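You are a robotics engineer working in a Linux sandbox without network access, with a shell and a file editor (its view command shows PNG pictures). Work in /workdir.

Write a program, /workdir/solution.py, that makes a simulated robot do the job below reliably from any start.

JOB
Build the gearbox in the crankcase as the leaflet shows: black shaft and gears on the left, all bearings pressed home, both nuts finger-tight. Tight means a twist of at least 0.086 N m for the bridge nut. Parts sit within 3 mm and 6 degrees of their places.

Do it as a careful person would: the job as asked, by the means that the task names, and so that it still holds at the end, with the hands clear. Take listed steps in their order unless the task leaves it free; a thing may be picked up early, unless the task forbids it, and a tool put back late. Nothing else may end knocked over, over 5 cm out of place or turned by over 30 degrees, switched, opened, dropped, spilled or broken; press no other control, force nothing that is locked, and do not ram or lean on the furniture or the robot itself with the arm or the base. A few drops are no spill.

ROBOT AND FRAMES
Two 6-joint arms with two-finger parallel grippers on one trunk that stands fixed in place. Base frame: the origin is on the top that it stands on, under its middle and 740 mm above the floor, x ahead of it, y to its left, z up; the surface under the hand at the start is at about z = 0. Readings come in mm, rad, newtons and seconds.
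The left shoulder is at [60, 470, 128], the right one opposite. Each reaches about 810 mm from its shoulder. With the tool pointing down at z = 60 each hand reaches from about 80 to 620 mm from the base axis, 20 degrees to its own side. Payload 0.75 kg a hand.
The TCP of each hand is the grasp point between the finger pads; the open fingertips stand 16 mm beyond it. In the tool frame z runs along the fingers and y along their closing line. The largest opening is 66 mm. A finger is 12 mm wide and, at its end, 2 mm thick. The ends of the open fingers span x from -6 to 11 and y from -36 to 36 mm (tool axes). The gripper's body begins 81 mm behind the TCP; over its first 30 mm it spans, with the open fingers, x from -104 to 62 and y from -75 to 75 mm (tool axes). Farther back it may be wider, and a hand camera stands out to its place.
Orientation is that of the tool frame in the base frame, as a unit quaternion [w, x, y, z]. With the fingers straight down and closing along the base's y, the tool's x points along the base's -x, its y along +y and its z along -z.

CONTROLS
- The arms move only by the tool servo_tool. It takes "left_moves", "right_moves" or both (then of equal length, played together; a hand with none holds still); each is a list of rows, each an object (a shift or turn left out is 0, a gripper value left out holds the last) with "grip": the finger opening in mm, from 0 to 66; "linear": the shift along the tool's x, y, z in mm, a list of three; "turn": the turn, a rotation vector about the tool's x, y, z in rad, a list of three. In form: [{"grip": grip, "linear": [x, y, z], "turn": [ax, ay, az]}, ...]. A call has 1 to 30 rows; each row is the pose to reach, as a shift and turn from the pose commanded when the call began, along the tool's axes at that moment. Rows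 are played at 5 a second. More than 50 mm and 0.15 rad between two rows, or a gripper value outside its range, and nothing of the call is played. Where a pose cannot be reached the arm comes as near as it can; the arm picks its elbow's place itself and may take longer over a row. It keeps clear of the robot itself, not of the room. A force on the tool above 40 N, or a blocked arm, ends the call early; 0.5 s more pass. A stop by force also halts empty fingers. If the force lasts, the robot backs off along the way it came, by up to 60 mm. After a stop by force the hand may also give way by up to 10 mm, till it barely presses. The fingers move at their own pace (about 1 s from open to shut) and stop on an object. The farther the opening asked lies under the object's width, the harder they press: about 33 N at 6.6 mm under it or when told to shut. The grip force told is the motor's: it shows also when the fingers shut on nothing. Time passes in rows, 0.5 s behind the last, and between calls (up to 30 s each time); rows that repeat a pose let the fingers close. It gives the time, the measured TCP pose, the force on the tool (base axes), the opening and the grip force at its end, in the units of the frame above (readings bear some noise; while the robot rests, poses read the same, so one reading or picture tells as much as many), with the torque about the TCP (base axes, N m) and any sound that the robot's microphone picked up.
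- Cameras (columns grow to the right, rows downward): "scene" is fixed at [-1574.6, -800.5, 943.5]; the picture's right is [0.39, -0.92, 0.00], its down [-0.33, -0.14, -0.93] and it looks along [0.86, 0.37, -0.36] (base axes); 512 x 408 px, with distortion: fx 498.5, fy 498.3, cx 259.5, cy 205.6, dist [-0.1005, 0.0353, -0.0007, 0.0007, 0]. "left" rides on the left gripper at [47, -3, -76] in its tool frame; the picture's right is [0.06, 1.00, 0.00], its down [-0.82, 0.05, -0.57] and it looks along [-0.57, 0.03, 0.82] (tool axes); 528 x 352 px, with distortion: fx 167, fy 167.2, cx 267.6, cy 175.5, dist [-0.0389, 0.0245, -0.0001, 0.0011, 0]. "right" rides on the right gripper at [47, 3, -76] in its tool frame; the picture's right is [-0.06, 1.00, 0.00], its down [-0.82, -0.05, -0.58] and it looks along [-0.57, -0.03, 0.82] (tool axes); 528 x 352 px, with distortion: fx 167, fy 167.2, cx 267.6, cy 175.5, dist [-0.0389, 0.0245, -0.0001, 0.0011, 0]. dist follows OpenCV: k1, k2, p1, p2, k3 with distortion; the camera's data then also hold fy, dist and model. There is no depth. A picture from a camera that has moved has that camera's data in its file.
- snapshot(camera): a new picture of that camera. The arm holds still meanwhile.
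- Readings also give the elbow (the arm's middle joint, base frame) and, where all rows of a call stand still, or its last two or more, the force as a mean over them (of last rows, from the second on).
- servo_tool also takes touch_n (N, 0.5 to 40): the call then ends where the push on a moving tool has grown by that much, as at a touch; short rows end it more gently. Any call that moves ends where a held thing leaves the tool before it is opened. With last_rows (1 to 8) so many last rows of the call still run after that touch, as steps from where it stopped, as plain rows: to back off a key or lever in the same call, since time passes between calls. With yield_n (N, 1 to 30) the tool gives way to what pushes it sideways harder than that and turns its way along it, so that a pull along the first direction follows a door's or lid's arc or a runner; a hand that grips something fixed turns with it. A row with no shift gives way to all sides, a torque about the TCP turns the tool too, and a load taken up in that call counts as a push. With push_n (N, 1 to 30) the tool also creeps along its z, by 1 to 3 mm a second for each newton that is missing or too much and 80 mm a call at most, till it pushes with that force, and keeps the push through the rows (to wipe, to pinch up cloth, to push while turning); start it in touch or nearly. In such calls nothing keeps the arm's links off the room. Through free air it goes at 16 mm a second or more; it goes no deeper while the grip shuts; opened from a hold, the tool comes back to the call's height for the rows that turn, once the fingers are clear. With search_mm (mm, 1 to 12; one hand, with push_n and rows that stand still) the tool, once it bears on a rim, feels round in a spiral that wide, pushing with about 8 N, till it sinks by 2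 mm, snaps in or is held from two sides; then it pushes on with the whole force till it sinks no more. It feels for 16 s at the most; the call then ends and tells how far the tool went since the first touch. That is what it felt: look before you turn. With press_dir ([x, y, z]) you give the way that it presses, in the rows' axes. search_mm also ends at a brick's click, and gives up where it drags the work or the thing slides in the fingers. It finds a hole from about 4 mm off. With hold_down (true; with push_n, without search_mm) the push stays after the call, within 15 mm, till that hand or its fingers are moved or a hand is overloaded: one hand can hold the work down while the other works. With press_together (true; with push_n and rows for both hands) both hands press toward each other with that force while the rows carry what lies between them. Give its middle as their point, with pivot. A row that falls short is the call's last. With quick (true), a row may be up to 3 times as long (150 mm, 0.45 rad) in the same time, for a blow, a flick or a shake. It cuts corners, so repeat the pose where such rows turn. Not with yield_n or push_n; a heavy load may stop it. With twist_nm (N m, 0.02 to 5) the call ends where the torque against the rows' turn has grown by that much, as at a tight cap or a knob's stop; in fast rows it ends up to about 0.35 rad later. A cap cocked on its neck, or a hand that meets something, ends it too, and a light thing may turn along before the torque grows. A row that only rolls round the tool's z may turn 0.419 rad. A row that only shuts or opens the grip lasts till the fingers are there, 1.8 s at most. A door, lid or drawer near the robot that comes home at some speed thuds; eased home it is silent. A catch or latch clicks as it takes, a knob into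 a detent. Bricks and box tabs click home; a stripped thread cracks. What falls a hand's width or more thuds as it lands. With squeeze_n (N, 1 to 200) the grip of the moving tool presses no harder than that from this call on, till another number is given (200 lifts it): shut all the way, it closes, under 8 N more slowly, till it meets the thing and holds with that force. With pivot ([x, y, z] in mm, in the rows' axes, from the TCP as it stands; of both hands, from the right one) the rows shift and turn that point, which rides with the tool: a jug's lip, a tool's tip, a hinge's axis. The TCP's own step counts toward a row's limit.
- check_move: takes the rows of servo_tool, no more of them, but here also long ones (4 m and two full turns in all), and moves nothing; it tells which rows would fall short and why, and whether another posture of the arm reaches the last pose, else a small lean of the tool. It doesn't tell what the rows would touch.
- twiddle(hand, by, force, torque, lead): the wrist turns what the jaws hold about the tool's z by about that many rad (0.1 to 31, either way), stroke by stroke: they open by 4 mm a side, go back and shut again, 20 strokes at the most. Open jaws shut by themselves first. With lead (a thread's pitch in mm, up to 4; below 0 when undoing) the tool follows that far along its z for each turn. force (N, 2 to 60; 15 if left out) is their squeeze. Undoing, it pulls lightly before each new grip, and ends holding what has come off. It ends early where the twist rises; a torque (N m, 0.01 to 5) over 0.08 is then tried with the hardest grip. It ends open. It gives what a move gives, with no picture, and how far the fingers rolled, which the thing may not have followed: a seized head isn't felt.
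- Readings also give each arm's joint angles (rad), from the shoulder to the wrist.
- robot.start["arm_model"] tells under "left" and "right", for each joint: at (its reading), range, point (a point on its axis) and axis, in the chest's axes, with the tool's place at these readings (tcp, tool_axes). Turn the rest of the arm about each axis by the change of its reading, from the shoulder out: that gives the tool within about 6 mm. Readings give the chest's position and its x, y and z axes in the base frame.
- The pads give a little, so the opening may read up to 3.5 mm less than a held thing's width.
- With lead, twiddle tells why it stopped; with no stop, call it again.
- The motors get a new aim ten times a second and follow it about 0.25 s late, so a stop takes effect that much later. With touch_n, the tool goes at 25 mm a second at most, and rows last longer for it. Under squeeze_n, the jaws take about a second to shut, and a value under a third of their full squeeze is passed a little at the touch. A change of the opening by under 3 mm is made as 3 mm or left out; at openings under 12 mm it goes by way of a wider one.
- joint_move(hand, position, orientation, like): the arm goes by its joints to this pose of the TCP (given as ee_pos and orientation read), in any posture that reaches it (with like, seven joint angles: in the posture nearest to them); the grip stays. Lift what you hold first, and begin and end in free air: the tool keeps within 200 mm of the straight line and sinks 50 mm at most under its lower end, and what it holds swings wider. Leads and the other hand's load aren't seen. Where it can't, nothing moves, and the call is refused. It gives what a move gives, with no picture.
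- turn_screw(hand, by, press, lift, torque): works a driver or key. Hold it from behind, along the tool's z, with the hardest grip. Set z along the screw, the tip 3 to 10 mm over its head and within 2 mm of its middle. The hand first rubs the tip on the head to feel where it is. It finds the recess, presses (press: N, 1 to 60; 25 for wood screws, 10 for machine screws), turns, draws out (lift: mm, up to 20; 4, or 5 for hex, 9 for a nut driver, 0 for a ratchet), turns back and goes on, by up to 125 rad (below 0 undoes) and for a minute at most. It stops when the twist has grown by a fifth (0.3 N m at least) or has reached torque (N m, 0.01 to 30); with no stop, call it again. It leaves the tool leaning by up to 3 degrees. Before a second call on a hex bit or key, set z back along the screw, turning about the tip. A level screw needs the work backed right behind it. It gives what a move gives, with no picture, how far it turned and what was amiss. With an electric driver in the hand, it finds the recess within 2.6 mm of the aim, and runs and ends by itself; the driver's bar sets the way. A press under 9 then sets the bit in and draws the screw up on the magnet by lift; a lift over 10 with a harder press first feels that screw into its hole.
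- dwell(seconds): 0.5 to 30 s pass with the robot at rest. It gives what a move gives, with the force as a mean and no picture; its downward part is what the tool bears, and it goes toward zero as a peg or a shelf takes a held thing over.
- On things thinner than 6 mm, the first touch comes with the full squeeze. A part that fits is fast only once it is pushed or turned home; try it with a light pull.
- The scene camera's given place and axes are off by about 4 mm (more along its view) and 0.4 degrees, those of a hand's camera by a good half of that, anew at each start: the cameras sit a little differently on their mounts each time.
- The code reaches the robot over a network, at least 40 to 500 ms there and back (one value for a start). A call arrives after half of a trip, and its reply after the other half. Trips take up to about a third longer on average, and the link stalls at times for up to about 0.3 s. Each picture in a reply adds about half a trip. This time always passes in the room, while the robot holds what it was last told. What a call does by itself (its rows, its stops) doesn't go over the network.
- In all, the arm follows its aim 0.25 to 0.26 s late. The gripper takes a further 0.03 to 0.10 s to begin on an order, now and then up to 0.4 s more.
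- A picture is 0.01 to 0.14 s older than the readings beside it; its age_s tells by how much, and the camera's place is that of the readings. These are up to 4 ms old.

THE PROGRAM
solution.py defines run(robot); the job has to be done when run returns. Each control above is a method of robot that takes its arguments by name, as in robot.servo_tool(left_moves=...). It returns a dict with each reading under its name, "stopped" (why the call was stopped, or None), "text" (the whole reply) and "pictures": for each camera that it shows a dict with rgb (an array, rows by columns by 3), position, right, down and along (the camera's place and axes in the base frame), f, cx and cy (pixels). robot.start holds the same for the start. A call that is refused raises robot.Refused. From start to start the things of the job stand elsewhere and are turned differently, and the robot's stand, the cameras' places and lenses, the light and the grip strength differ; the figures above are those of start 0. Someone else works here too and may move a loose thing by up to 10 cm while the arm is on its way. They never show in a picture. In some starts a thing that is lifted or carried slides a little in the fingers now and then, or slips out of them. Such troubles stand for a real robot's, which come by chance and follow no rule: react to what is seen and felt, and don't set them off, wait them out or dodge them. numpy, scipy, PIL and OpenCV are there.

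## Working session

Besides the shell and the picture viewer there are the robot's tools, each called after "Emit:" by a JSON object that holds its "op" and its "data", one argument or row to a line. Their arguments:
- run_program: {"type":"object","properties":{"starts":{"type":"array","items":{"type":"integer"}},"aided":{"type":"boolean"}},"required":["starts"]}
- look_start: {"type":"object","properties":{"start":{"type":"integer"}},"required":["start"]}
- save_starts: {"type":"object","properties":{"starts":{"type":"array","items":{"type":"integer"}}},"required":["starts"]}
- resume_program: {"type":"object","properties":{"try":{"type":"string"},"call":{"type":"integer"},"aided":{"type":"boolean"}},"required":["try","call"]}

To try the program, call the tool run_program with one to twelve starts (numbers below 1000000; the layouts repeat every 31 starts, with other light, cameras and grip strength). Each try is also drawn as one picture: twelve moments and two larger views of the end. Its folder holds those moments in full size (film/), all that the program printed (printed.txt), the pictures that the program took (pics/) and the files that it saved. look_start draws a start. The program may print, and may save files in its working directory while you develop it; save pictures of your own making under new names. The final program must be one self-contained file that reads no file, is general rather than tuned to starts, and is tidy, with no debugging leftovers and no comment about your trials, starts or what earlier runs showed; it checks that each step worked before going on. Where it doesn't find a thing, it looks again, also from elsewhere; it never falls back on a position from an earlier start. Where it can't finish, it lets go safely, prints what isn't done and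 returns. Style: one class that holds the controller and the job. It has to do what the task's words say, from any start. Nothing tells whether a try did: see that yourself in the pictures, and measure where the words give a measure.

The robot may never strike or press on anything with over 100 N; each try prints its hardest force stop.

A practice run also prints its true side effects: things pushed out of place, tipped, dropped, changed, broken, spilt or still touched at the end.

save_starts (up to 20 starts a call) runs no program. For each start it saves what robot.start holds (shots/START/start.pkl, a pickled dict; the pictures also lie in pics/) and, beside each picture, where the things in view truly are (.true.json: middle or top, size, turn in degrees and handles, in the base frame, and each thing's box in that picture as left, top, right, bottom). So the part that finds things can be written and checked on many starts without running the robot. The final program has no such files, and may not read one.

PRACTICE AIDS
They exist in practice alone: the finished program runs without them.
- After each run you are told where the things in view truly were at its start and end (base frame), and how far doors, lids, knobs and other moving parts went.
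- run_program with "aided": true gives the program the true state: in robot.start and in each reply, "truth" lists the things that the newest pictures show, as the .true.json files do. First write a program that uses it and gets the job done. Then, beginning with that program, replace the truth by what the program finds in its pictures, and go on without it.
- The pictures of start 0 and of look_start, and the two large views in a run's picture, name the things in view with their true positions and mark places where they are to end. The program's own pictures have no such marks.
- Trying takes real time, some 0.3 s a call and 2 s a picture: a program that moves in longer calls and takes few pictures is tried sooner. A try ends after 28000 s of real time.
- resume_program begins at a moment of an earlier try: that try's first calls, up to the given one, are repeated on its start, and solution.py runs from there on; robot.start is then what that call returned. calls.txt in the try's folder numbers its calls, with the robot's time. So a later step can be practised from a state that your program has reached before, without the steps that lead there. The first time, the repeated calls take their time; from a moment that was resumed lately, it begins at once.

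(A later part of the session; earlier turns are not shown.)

```bash
cd /workdir; ls; wc -l src/*.py ex.py devrun.py
```

```text
__pycache__
an1.py
an10.py
an11.py
an2.py
an3.py
an4.py
an5.py
an6.py
an7.py
an8.py
an9.py
ba0.py
ba1.py
ba2.py
ba3.py
build.py
dev0.py
devrun.py
ex.py
gearbox.py
geo.py
lst.py
mont.py
pics
rd.py
runs
shots
solution.py
src
src_v1
start0
t1.py
t2.py
t3.py
t_case.py
t_det.py
v
vw.py
   91 src/10_head.py
  156 src/20_geometry.py
   57 src/25_solids.py
  268 src/30_vision.py
  100 src/40_motion.py
   77 src/45_routes.py
  120 src/50_survey.py
   78 src/55_planning.py
   58 src/60_handling.py
   46 ex.py
   33 devrun.py
 1084 total
```

```bash
cd /workdir; cat src/10_head.py src/20_geometry.py src/25_solids.py
```

```text
"""Builds the gearbox of the leaflet with two soft arms and their hand cameras.

The arms first calibrate themselves on the crankcase's bolt holes and on the parts that lie on the
bench. Each part is then found, picked up, measured in the fingers, brought to its place and checked.
Lengths are in mm; a pose is a 4 x 4 matrix in the base frame.
"""
from types import SimpleNamespace as Record

import cv2
import numpy as np
from scipy import ndimage
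from scipy.spatial.transform import Rotation

X, Y, Z = np.eye(3)
DOWN = np.diag([-1.0, 1.0, -1.0])

# The robot.
JOINTS = [0, 1, 3, 4, 5, 6]
DEAD_BAND = np.array([2.2, 11.0, 5.5, 1.0, 1.3, 1.3]) / 1000
STILL = np.array([.5, .7, .7, 1.3, 1.3, 3.0]) / 1000
STIFFNESS = np.array([43, 265, 227, 78, 37, 10.4]) * 1000
CALIBRATION_SPREAD = np.array([6, 6, 4, .008, .008] + [.05] * 6 + [2.5] * 3 + [.005] * 3)
CONTACT = 8.0
WRIST, REACH = 200.0, 575.0
TIP, PAD_X = 16.0, 3.0
OPEN = 66.0
FINGER = np.array([(x, y, z) for z, xs, ys in ((16, (-3, 9), (0, 2.5)), (0, (-9, 13), (1.5, 8)),
                                               (-47, (-27, 27), (7, 26)), (-75, (-21, 21), (7, 26)))
                   for x in xs for y in ys], float)
BODY = np.array([(x, y, -92, 19) for x in (-19, 4) for y in (-60, -40, -20, 0, 20, 40, 60)]
                + [(-60, 0, -118, 27), (-91, 0, -118, 27), (52, 0, -84, 15)]
                + [(0, 0, z, 44) for z in (-135, -168, -200)], float)
MARGIN, HOVER = 18.0, 35.0
ROUTE_HEIGHTS = (75, 150, 190)
RELAY_LEANS, RELAY_COST = (.1, .3, .5, .7, -.15, -.35), 7.0

# The crankcase in its own frame: the origin is on the bench, midway between the two seats.
BOLT_HOLES = np.array([[-57.44, 82.94], [-59.05, -10.28], [-45.32, -98.83], [45.74, -98.47], [64.94, -12.23],
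                       [148.95, -2.72], [134.92, 80.09], [81.12, 96.39], [26.31, 103.8]])
CASE_AHEAD = 300.0
RIM_Z = 45.4
LEAFLET_LEAN = .33
SEAT_Y, SEAT_Z = 20.58, 38.5
STUD_Y, STUD_Z, PILLAR_Z = 82.3, 124.0, 101.0

# Colours against the bench: log brightness, log red over green, log blue over green.
HOLE, SHADE = (-.7, .03, .03), (-.1, 0, 0)
STEEL, WHITE, BLACK = (.3, .12, .13), (.6, .12, .13), (-.7, .1, .1)
RED, YELLOW, BLUE, BRASS = (-.1, .8, .1), (.25, .3, -.62), (0, -.22, .52), (-.1, .25, -.48)
GOLD, GOLD_TEETH = (.05, .3, -.45), (-.1, .13, -.2)
STEEL_TEETH, BLACK_TEETH = (-.12, .07, .06), (-.55, .05, .05)
COLOUR_WEIGHT = np.float32([1, 2, 2])
REDNESS, YELLOWNESS, BLUENESS = (1, -1, 0), (.5, .5, -1), (-1, 0, 1)
LIGHT, DARK = (.33, .33, .33), (-.33, -.33, -.33)


def kind_of(profile, width, depth, length=0.0, bands=None, ring=None, count=1):
    """profile: (radius, depth under the top) at the end of each section; length draws it out sideways.
    width and depth: where the fingertips grip it. bands: the top face's colours out to each radius.
    ring: the colour axis and radii of its clearest band."""
    return Record(profile=profile, radius=max(profile)[0], height=profile[-1][1], width=width, depth=depth,
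                  length=length, bands=bands, ring=ring, count=count)


def disc(radius, height, depth, bands, ring, count=1):
    return kind_of([(radius, height)], 2 * radius, depth, 0, bands, ring, count)


def gear(radius, body, paint, axis, inner, outer):
    teeth = BLACK_TEETH if body == BLACK else STEEL_TEETH
    return disc(radius, 12, 8, [(8.6, HOLE), (inner, body), (outer, paint), (radius, teeth)], (axis, inner, outer))


PARTS = {
    "large bearing": disc(16, 10, 5.5, [(5.8, HOLE), (9.5, STEEL), (13.1, BLACK), (16, STEEL)], (DARK, 9.6, 13.23), 2),
    "small bearing": disc(14, 8, 4.5, [(5.8, HOLE), (8.2, STEEL), (12.2, RED), (14, STEEL)], (REDNESS, 8.09, 12.35), 2),
    "spacer": disc(12, 8, 5, [(8.3, (-.5, .03, 0)), (12.3, BRASS)], (YELLOWNESS, 7.94, 12.41), 2),
    "white gear": disc(30.5, 12, 8, [(8.6, HOLE), (21.6, STEEL), (26.2, WHITE), (30.5, STEEL_TEETH)], (LIGHT, 8.6, 26.18)),
    "red silver gear": gear(27, STEEL, RED, REDNESS, 18.11, 22.68),
    "red black gear": gear(17.3, BLACK, RED, REDNESS, 10.25, 13.43),
    "yellow silver gear": gear(24.5, STEEL, YELLOW, YELLOWNESS, 15.56, 19.78),
    "yellow black gear": gear(20, BLACK, YELLOW, YELLOWNESS, 10.89, 15.75),
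    "blue silver gear": gear(21.7, STEEL, BLUE, BLUENESS, 13.08, 17.04),
    "blue black gear": gear(22.5, BLACK, BLUE, BLUENESS, 13.32, 18.45),
    "sprocket": disc(29.5, 12, 8, [(4.5, HOLE), (23, GOLD), (29.5, GOLD_TEETH)], None),
    "nut": disc(8.5, 10, 5, [(8.5, (-.9, .1, .13))], None, 2),
    "bridge": kind_of([(20.5, 10)], 41, 7, 145),
    "main shaft": kind_of([(6, 12), (8.5, 62), (14, 74), (6, 83)], 17, 26),
    "output shaft": kind_of([(6, 26), (8.5, 80), (10.5, 87), (6, 97)], 17, 38),
    "board": kind_of([(22, 16)], 44, 0, 84),
}
def unit(vector):
    return vector / np.linalg.norm(vector, axis=-1, keepdims=True)


def turn(vector):
    return cv2.Rodrigues(np.asarray(vector, float))[0]


def turn_vector(matrix):
    return Rotation.from_matrix(matrix).as_rotvec()


def pose(position=(0, 0, 0), axes=np.eye(3)):
    result = np.eye(4)
    result[:3, :3], result[:3, 3] = axes, position
    return result


def square(axes):
    u, _, vt = np.linalg.svd(np.array(axes, float).T)
    return u @ vt


def invert(frame):
    return pose(-frame[:3, 3] @ frame[:3, :3], frame[:3, :3].T)


def carry(frame, points):
    return np.asarray(points, float) @ frame[:3, :3].T + frame[:3, 3]


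def shifted(frame, shift):
    return pose(frame[:3, 3] + shift, frame[:3, :3])


def nudged(frame, twist):
    """The frame, shifted by twist[:3] and turned about its own origin by twist[3:] (base axes)."""
    return pose(frame[:3, 3] + twist[:3], turn(twist[3:]) @ frame[:3, :3])


def difference(goal, frame):
    return np.r_[goal[:3, 3] - frame[:3, 3], turn_vector(goal[:3, :3] @ frame[:3, :3].T)]


def tool_pose(position, yaw, lean=0.0):
    """Fingers down, the camera looking along yaw; a positive lean points the fingers that way, too."""
    return pose(position, turn(Z * yaw) @ turn(-Y * lean) @ DOWN)


def wrap(angle, period=2 * np.pi):
    return (angle + period / 2) % period - period / 2


def circle(count):
    angles = np.arange(count) * 2 * np.pi / count
    return np.c_[np.cos(angles), np.sin(angles), np.zeros(count)]


def chain(arm, angles):
    """The tool's pose at these joint angles, and each joint's axis and a point on it."""
    rotation, shift, axes, points = np.eye(3), np.zeros(3), [], []
    for axis, point, angle in zip(arm.axes, arm.points, angles - arm.zero):
        axes.append(rotation @ axis)
        points.append(rotation @ point + shift)
        rotation = rotation @ turn(axis * angle)
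        shift = points[-1] - rotation @ point
    return pose(shift, rotation) @ arm.tool, np.array(axes), np.array(points)


def twists(axes, points, at):
    return np.c_[np.cross(axes, at - points), axes].T


def solve_chain(arm, goal, angles):
    """The joint angles near the given ones that reach the goal, or None."""
    angles = np.array(angles, float)
    for _ in range(25):
        tool, axes, points = chain(arm, angles)
        error = difference(goal, tool)
        if np.abs(error[:3]).max() < .005 and np.abs(error[3:]).max() < 2e-5:
            return angles
        step = np.linalg.lstsq(twists(axes, points, tool[:3, 3]), error, rcond=None)[0]
        angles += step / max(1, np.abs(step).max() / .5)
    return None


def mounting(arm):
    """Where the arm's foot truly stands, against where it is said to."""
    tilt = turn(np.r_[arm.calibration[3:5], 0])
    return pose(arm.calibration[:3] + arm.shoulder - tilt @ arm.shoulder, tilt)


def true_tool(arm, angles):
    return mounting(arm) @ chain(arm, angles + arm.calibration[5:11])[0]


def true_mount(arm):
    return arm.mount @ pose(arm.calibration[11:14], turn(arm.calibration[14:]))


def true_camera(arm, angles):
    """The hand camera's pose, and how it moves with each figure of the calibration."""
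    foot = mounting(arm)
    tool, axes, points = chain(arm, angles + arm.calibration[5:11])
    camera = foot @ tool @ true_mount(arm)
    slopes = np.zeros((6, len(arm.calibration)))
    slopes[:3, :3] = np.eye(3)
    slopes[:, 3:5] = twists(np.eye(3)[:2], carry(foot, arm.shoulder), camera[:3, 3])
    slopes[:, 5:11] = twists(axes @ foot[:3, :3].T, carry(foot, points), camera[:3, 3])
    slopes[:3, 11:14] = slopes[3:, 14:] = camera[:3, :3]
    return camera, slopes


def joint_angles(arm, goal):
    """The readings at which the tool truly has this pose, or None where it is out of the arm's easy reach."""
    goal = invert(mounting(arm)) @ goal
    wrist = carry(goal, -WRIST * Z) - arm.shoulder
    if np.linalg.norm(wrist) > REACH:
        return None
    seed = np.array([np.arctan2(wrist[1], wrist[0]) * arm.axes[0, 2], .2, 1.3, 0, 1.6, 0])
    tool, axes, _ = chain(arm, seed)
    seed[5] = np.arctan2(np.cross(tool[:3, 1], goal[:3, 1]) @ axes[5], tool[:3, 1] @ goal[:3, 1])
    angles = solve_chain(arm, goal, seed)
    if angles is None:
        return None
    angles -= arm.calibration[5:11]
    return angles if ((angles > arm.limits[:, 0] + .14) & (angles < arm.limits[:, 1] - .14)).all() else None


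def rows_between(arm, start, goal, stride):
    """How many rows a move between two sets of joint angles needs."""
    tools = [chain(arm, angles)[0] for angles in np.linspace(start, goal, 5)]
    steps = np.array([difference(after, before) for before, after in zip(tools, tools[1:])]) * 4
    return 1 + int(max(np.linalg.norm(steps[:, :3], axis=1).max() / stride,
                       np.linalg.norm(steps[:, 3:], axis=1).max() / .135))




def grip_pose(frame, yaw, lean, depth):
    """The pads' middles on a part's axis, their tips that deep under its top."""
    return tool_pose(carry(frame, -Z * depth), yaw, lean) @ pose((-PAD_X, 0, -TIP))


def strain(arm, angles):
    """Grows as the arm stretches and its wrist twists, where it moves less exactly."""
    wrist = chain(arm, angles)[2][4] - arm.shoulder
    return (max(0, np.linalg.norm(wrist) - 440) / 90) ** 2 + .08 * angles[5] ** 2 + .3 * angles[3] ** 2


def heading(frame):
    return np.arctan2(frame[1, 0], frame[0, 0])


def opening(kind):
    return min(OPEN, kind.width + 12)


def solid(frame, radius, height, length=0.0, width=0.0):
    """A body under the frame's origin: an upright cylinder, drawn out along x by length and along y by width."""
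    return np.r_[invert(frame @ pose(-Z * height / 2))[:3].ravel(), length / 2, width / 2, height / 2, radius]


def sections(kind):
    """(radius, top, bottom) of each section of a part, as depths under its top."""
    return [(radius, top, bottom) for (_, top), (radius, bottom) in zip([(0, 0)] + kind.profile, kind.profile)]


def solids_of(kind, frame):
    return [solid(frame @ pose(-Z * top), radius, bottom - top, kind.length) for radius, top, bottom in sections(kind)]


def clearance(balls, solids):
    """The least gap between balls (x, y, z, radius) and solids."""
    solids = np.asarray(solids)
    frames = solids[:, :12].reshape(-1, 3, 4)
    over = np.abs(frames[..., :3] @ balls[:, :3].T + frames[..., 3:]) - solids[:, 12:15, None]
    aside, above = np.hypot(*np.maximum(over[:, :2], 0).transpose(1, 0, 2)) - solids[:, 15:], over[:, 2]
    gaps = np.hypot(np.maximum(aside, 0), np.maximum(above, 0)) + np.minimum(np.maximum(aside, above), 0)
    return (gaps - balls[:, 3]).min()


def carry_balls(frame, balls):
    return np.c_[carry(frame, balls[:, :3]), balls[:, 3]]


def hand_balls(width):
    """Balls that fill the gripper, in the tool's frame."""
    cuts, balls = FINGER.reshape(-1, 4, 3)[::-1], []
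    for z in (15, 10, 4, -4, -14, -28, -44, -62):
        x0, y0, x1, y1 = (np.interp(z, cuts[:, 0, 2], cuts[:, corner, axis]) for corner in (0, 3) for axis in (0, 1))
        radius = (y1 - y0) / 2
        balls += [(x, side * (width + y0 + y1) / 2, z, radius)
                  for x in np.linspace(x0 + radius, x1 - radius, 4) for side in (1, -1)]
    return np.r_[balls, BODY]


def balls_of(kind):
    """Balls that fill a part, in its own frame."""
    balls = []
    for radius, top, bottom in sections(kind):
        size = min(radius, (bottom - top) / 2)
        balls += [(*(point + (x, 0, -depth)), size) for point in circle(12 if size < radius else 1) * (radius - size)
                  for x in np.linspace(-kind.length / 2, kind.length / 2, 1 + int(kind.length / 20))
                  for depth in np.linspace(top + size, bottom - size, 1 + int((bottom - top) / 13))]
    return np.array(balls)


def arm_balls(arm, angles, hand):
    """The hand's balls and those of the forearm, in the base frame."""
    tool, _, points = chain(arm, angles + arm.calibration[5:11])
    forearm = np.c_[np.linspace(points[2], points[4], 6)[1:-1], np.full(4, 40.0)]
    return carry_balls(mounting(arm), np.r_[carry_balls(tool, hand), forearm])
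```

```bash
cd /workdir; cat src/30_vision.py
```

```text
def camera_of(picture):
    return pose(picture["position"], square([picture["right"], picture["down"], picture["along"]]))


def distort(lens, points):
    k1, k2, p1, p2, k3 = lens.distortion
    x, y = points[..., 0], points[..., 1]
    r = x * x + y * y
    gain = 1 + r * (k1 + r * (k2 + r * k3))
    return np.stack([x * gain + 2 * p1 * x * y + p2 * (r + 2 * x * x),
                     y * gain + p1 * (r + 2 * y * y) + 2 * p2 * x * y], -1)


def project(view, points):
    local = carry(invert(view.camera), points)
    flat = np.clip(local[..., :2] / np.maximum(local[..., 2:], 1e-3), -2.5, 2.5)
    return distort(view.lens, flat) * view.lens.focal + view.lens.centre


def sample(view, image, points, outside=0.0):
    pixels = project(view, points).astype(np.float32)
    return cv2.remap(image, pixels[..., 0], pixels[..., 1], cv2.INTER_CUBIC, borderValue=(outside,) * 3)


def in_sight(view, points):
    """Whether these points fall in the picture and clear of the fingers."""
    pixels = np.rint(project(view, points)).astype(int)
    rows, columns = view.clear.shape
    return view.clear[pixels[..., 1].clip(0, rows - 1), pixels[..., 0].clip(0, columns - 1)]


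def rays_to(view, points):
    return unit(carry(invert(view.camera), points))


def on_plane(camera, rays, frame):
    """Where the camera's rays meet the frame's xy plane, in that frame."""
    local = invert(frame) @ camera
    rays = rays @ local[:3, :3].T
    return local[:3, 3] - rays * (local[2, 3] / rays[..., 2:])


def grid(centre, half, step):
    steps = np.arange(-round(half / step), round(half / step) + 1) * step
    return np.asarray(centre, float) + np.stack(np.meshgrid(steps, steps, [0.0], indexing="ij"), -1)[:, :, 0]


def radii(half, step):
    return np.linalg.norm(grid((0, 0, 0), half, step), axis=2)


def correlate(image, kernel):
    return cv2.filter2D(image, -1, kernel.astype(np.float32), borderType=cv2.BORDER_CONSTANT)


def peaks(score, points, floor, apart):
    """The score's local maxima over the floor, best first, as (score, point) to a fraction of a cell."""
    found = []
    is_peak = (score == ndimage.maximum_filter(score, apart)) & (score > floor)
    for i, j in np.argwhere(is_peak[1:-1, 1:-1]) + 1:
        point = points[i, j].copy()
        for di, dj in ((1, 0), (0, 1)):
            before, here, after = score[i - di, j - dj], score[i, j], score[i + di, j + dj]
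            point += (points[i + di, j + dj] - points[i, j]) * (after - before) / (4 * here - 2 * before - 2 * after + 1e-6)
        found.append((float(score[i, j]), point))
    return sorted(found, key=lambda entry: -entry[0])


def channel(view, axis):
    return view.rgb @ np.float32(axis)


def log_colours(rgb):
    logs = np.log(rgb + 20)
    return np.dstack([logs.mean(2), logs[..., 0] - logs[..., 1], logs[..., 2] - logs[..., 1]])


def against_bench(rgb):
    """The picture's colours less those of the green bench around each pixel."""
    colours = log_colours(rgb)
    smooth = cv2.GaussianBlur(colours, (0, 0), 1.5)
    green = (smooth[..., 1] < -.08) & (smooth[..., 2] < -.04) & (smooth[..., 2] > -.45) & (smooth[..., 0] > 4.1)
    typical = np.median(colours[green], 0) if green.sum() > 300 else np.float32([4.9, -.14, -.15])
    bench = (np.abs(smooth - typical) < (.5, .06, .06)).all(2).astype(np.float32)[..., None]
    weight = cv2.GaussianBlur(bench, (0, 0), 20)[..., None]
    return colours - (cv2.GaussianBlur(colours * bench, (0, 0), 20) + .02 * typical) / (weight + .02)


def likeness(colours, pattern, window):
    """At each cell: the cosine between the colours under the window and the pattern, and their ratio."""
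    colours, pattern = colours * COLOUR_WEIGHT, pattern * COLOUR_WEIGHT * window[..., None]
    common = sum(correlate(np.ascontiguousarray(colours[..., k]), pattern[..., k]) for k in range(3))
    power = np.maximum(correlate((colours ** 2).sum(2), window), 1e-3)
    own = (pattern ** 2).sum()
    return common / np.sqrt(power * own), common / own


def round_parts_in(view, centre, half, kinds=[k for k in PARTS if PARTS[k].bands], step=1.25):
    """The round parts that lie flat within a square, as (kind, score, middle of the top face)."""
    points = grid(np.add(centre, 9 * Z), half + 36, step)
    colours = sample(view, view.colours, points)
    usable = in_sight(view, points) & (unit(points - view.camera[:3, 3])[..., 2] < -.6)
    found = []
    for name in kinds:
        kind = PARTS[name]
        distance = radii(kind.radius + 5, step)
        pattern = np.full(distance.shape + (3,), SHADE, np.float32)
        for radius, colour in kind.bands[::-1]:
            pattern[distance < radius] = colour
        window = distance < kind.radius + (5 if name == "nut" else 2)
        score, strength = likeness(colours, cv2.GaussianBlur(pattern, (0, 0), 1.1 / step), window)
        whole = correlate(usable.astype(np.float32), window / window.sum()) > .9
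        for value, point in peaks(score * whole * (strength > .5), points, .76, 9):
            top = pose(np.add(centre, Z * kind.height))
            found.append((name, value, carry(top, on_plane(view.camera, rays_to(view, point), top))))
    kept = []
    for name, value, point in sorted(found, key=lambda entry: -entry[1] - .002 * PARTS[entry[0]].radius):
        if all(np.linalg.norm(point - other) > .8 * (PARTS[name].radius + PARTS[rival].radius)
               for rival, _, other in kept):
            kept.append((name, value, point))
    return kept


def edges(view, image, points, normals, span):
    """For each point: how far along its normal the image rises most steeply, and how steeply."""
    steps = np.arange(-span, span + .1, .25)
    values = sample(view, image, points[:, None] + normals[:, None] * steps[:, None])
    slopes = ndimage.gaussian_filter1d(values, 1.3, axis=1, order=1, mode="nearest") * 4
    rows, best = np.arange(len(points)), slopes[:, 1:-1].argmax(1) + 1
    before, here, after = slopes[rows, best - 1], slopes[rows, best], slopes[rows, best + 1]
    offsets = steps[best] + .25 * (after - before) / np.maximum(4 * here - 2 * before - 2 * after, 1e-6)
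    sound = (here >= before) & (here >= after) & in_sight(view, points)
    return np.where(sound, offsets, 0), np.where(sound, here, 0)


def ring_rays(view, ring, frame, span=1.75, count=32):
    """Rays to the middle line of a coloured ring that lies about in the frame's xy plane."""
    axis, inner, outer = ring
    image, spokes = channel(view, axis), circle(count) @ frame[:3, :3].T
    inside, rise = edges(view, image, frame[:3, 3] + spokes * inner, spokes, span)
    outside, fall = edges(view, image, frame[:3, 3] + spokes * outer, -spokes, span)
    contrast = np.minimum(rise, fall)
    good = (contrast > max(3, .35 * np.percentile(contrast, 80))) & (np.abs(inside + outside) < 1.5)
    middle = (inner + inside + outer - outside) / 2
    return rays_to(view, frame[:3, 3] + spokes * middle[:, None])[good]


def robust(errors, scale):
    return 1 / np.sqrt(1 + (errors / scale) ** 2)


def plane_slopes(camera, points, normals, up=Z):
    """How points seen on a plane move along their normals when the camera shifts and turns."""
    sight = points - camera[:3, 3]
    along = normals - up * ((normals * sight).sum(1) / (sight @ up))[:, None]
    return np.c_[along, np.cross(sight, along)]


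def fit_ring(view, ring, frame, spread, spans=(2.5, 1.5, 1.5)):
    """The pose of a ring near the frame, or None; spread is the doubt in the frame (its own axes)."""
    radius, start, change = (ring[1] + ring[2]) / 2, frame, np.zeros(5)
    for span in spans:
        rays = ring_rays(view, ring, frame, span)
        if len(rays) < 12:
            return None
        for _ in range(4):
            seen = on_plane(view.camera, rays, frame)
            errors = np.linalg.norm(seen, axis=1) - radius
            local = invert(frame) @ view.camera
            along = plane_slopes(local, seen, unit(seen))[:, :3]
            weights = robust(errors, .4) / .2
            slopes = np.r_[np.c_[along, np.cross(seen, along)[:, :2]] * weights[:, None], np.diag(1 / np.array(spread))]
            change += np.linalg.lstsq(slopes, np.r_[errors * weights, -change / spread], rcond=None)[0]
            frame = start @ pose(change[:3], turn(np.r_[change[3:], 0]))
    return frame if (np.abs(errors) < .45).sum() >= 12 else None


def dark_dots(view, centre, half, floor=.78):
    """Bolt holes: dark dots on a light ground, on the level of the centre."""
    points, distance = grid(centre, half + 7, .6), radii(6, .6)
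    grey = sample(view, channel(view, LIGHT), points)
    window = distance < 6
    dot = cv2.GaussianBlur((distance > 2.6).astype(np.float32), (0, 0), 1.2)
    dot = (dot - dot[window].mean()) * window
    mean = correlate(grey, window / window.sum())
    spread = np.sqrt(np.maximum(correlate(grey * grey, window) - mean ** 2 * window.sum(), 1))
    common = correlate(grey, dot)
    score = common / spread / np.linalg.norm(dot) * (common / (dot ** 2).sum() > .3 * mean + 10)
    inside = (np.abs(points - centre).max(2) < half + .7) & in_sight(view, points)
    return [point for _, point in peaks(score * inside, points, floor, 13)]


def refine_camera(view, rays, points, spread):
    """The camera's pose that puts the rays on the points, within spread of its present one; the misses."""
    change, level = np.zeros(6), pose(Z * points[0, 2])
    for _ in range(8):
        camera = nudged(view.camera, change)
        seen = carry(level, on_plane(camera, rays, level))
        misses = np.linalg.norm(seen - points, axis=1)
        weights = np.tile(robust(misses, max(.4, 2 * np.median(misses))) / .2, 2)
        slopes = np.vstack([plane_slopes(camera, seen, np.tile(axis, (len(seen), 1))) for axis in (X, Y)])
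        errors = (points - seen)[:, :2].T.ravel()
        change += np.linalg.lstsq(np.r_[slopes * weights[:, None], np.diag(1 / np.array(spread))],
                                  np.r_[errors * weights, -change / spread], rcond=None)[0]
    return nudged(view.camera, change), misses


def match_bolt_holes(view, centre, half):
    """Finds the crankcase's pattern of holes unaided: its rough frame and {hole number: ray}, or None."""
    dots = np.array(dark_dots(view, np.r_[centre[:2], RIM_Z], half)[:40]).reshape(-1, 3)
    seen, model = dots[:, :2] @ (1, 1j), BOLT_HOLES @ (1, 1j)
    guesses = []
    for a, b in zip(*np.triu_indices(len(model), 1)):
        scales = (seen[None] - seen[:, None]) / (model[b] - model[a])
        for i, j in np.argwhere((np.abs(np.log(np.abs(scales) + 1e-9)) < .25) & (np.abs(np.angle(scales)) < .8)):
            gaps = np.abs((model - model[a])[:, None] * scales[i, j] + seen[i] - seen)
            guesses.append((np.exp(-(gaps.min(1) / 9) ** 2).sum(), gaps))
    for _, gaps in sorted(guesses, key=lambda guess: -guess[0])[:8]:
        holes = np.flatnonzero(gaps.min(1) < 14)
        if len(holes) < 5:
            continue
        matches = gaps.argmin(1)[holes]
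        scale, origin = np.polyfit(model[holes], seen[matches], 1)
        case = pose((origin.real, origin.imag, 0), turn(Z * np.angle(scale)))
        rays = rays_to(view, dots[matches])
        _, misses = refine_camera(view, rays, bolt_holes(case)[holes], [40] * 3 + [.15] * 3)
        if (misses < .8).sum() >= 5:
            return case, {hole: ray for hole, ray, miss in zip(holes, rays, misses) if miss < .8}
    return None


def bolt_holes(case):
    return carry(case, np.c_[BOLT_HOLES, np.full(len(BOLT_HOLES), RIM_Z)])


def track_bolt_holes(view, case, reach):
    """{hole number: ray} for the holes that show within reach of where they should."""
    rays = {}
    for number, hole in enumerate(bolt_holes(case)):
        sight = hole - view.camera[:3, 3]
        if unit(sight)[2] < -.5 and np.linalg.norm(sight) < 380 and in_sight(view, hole):
            dots = dark_dots(view, hole, reach)
            if dots:
                rays[number] = rays_to(view, dots[0])
    return rays


def fingers(width):
    """The corners of the two fingers in the tool's frame."""
    one = FINGER + Y * width / 2
    return np.array([one, one * (1, -1, 1)])


def clear_of_fingers(view):
    mask = np.ones(view.rgb.shape[:2], np.uint8)
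    tool = view.camera @ invert(true_mount(view.arm))
    for corners in fingers(view.width):
        for section in (corners[:8], corners[4:12], corners[8:]):
            hull = cv2.convexHull(project(view, carry(tool, section)).astype(np.float32))
            cv2.fillConvexPoly(mask, np.rint(hull).astype(np.int32), 0)
    mask[[0, -1]] = mask[:, [0, -1]] = 0
    return cv2.erode(mask, np.ones((5, 5), np.uint8)) > 0


class Failure(Exception):
    """A step that did not work."""
```

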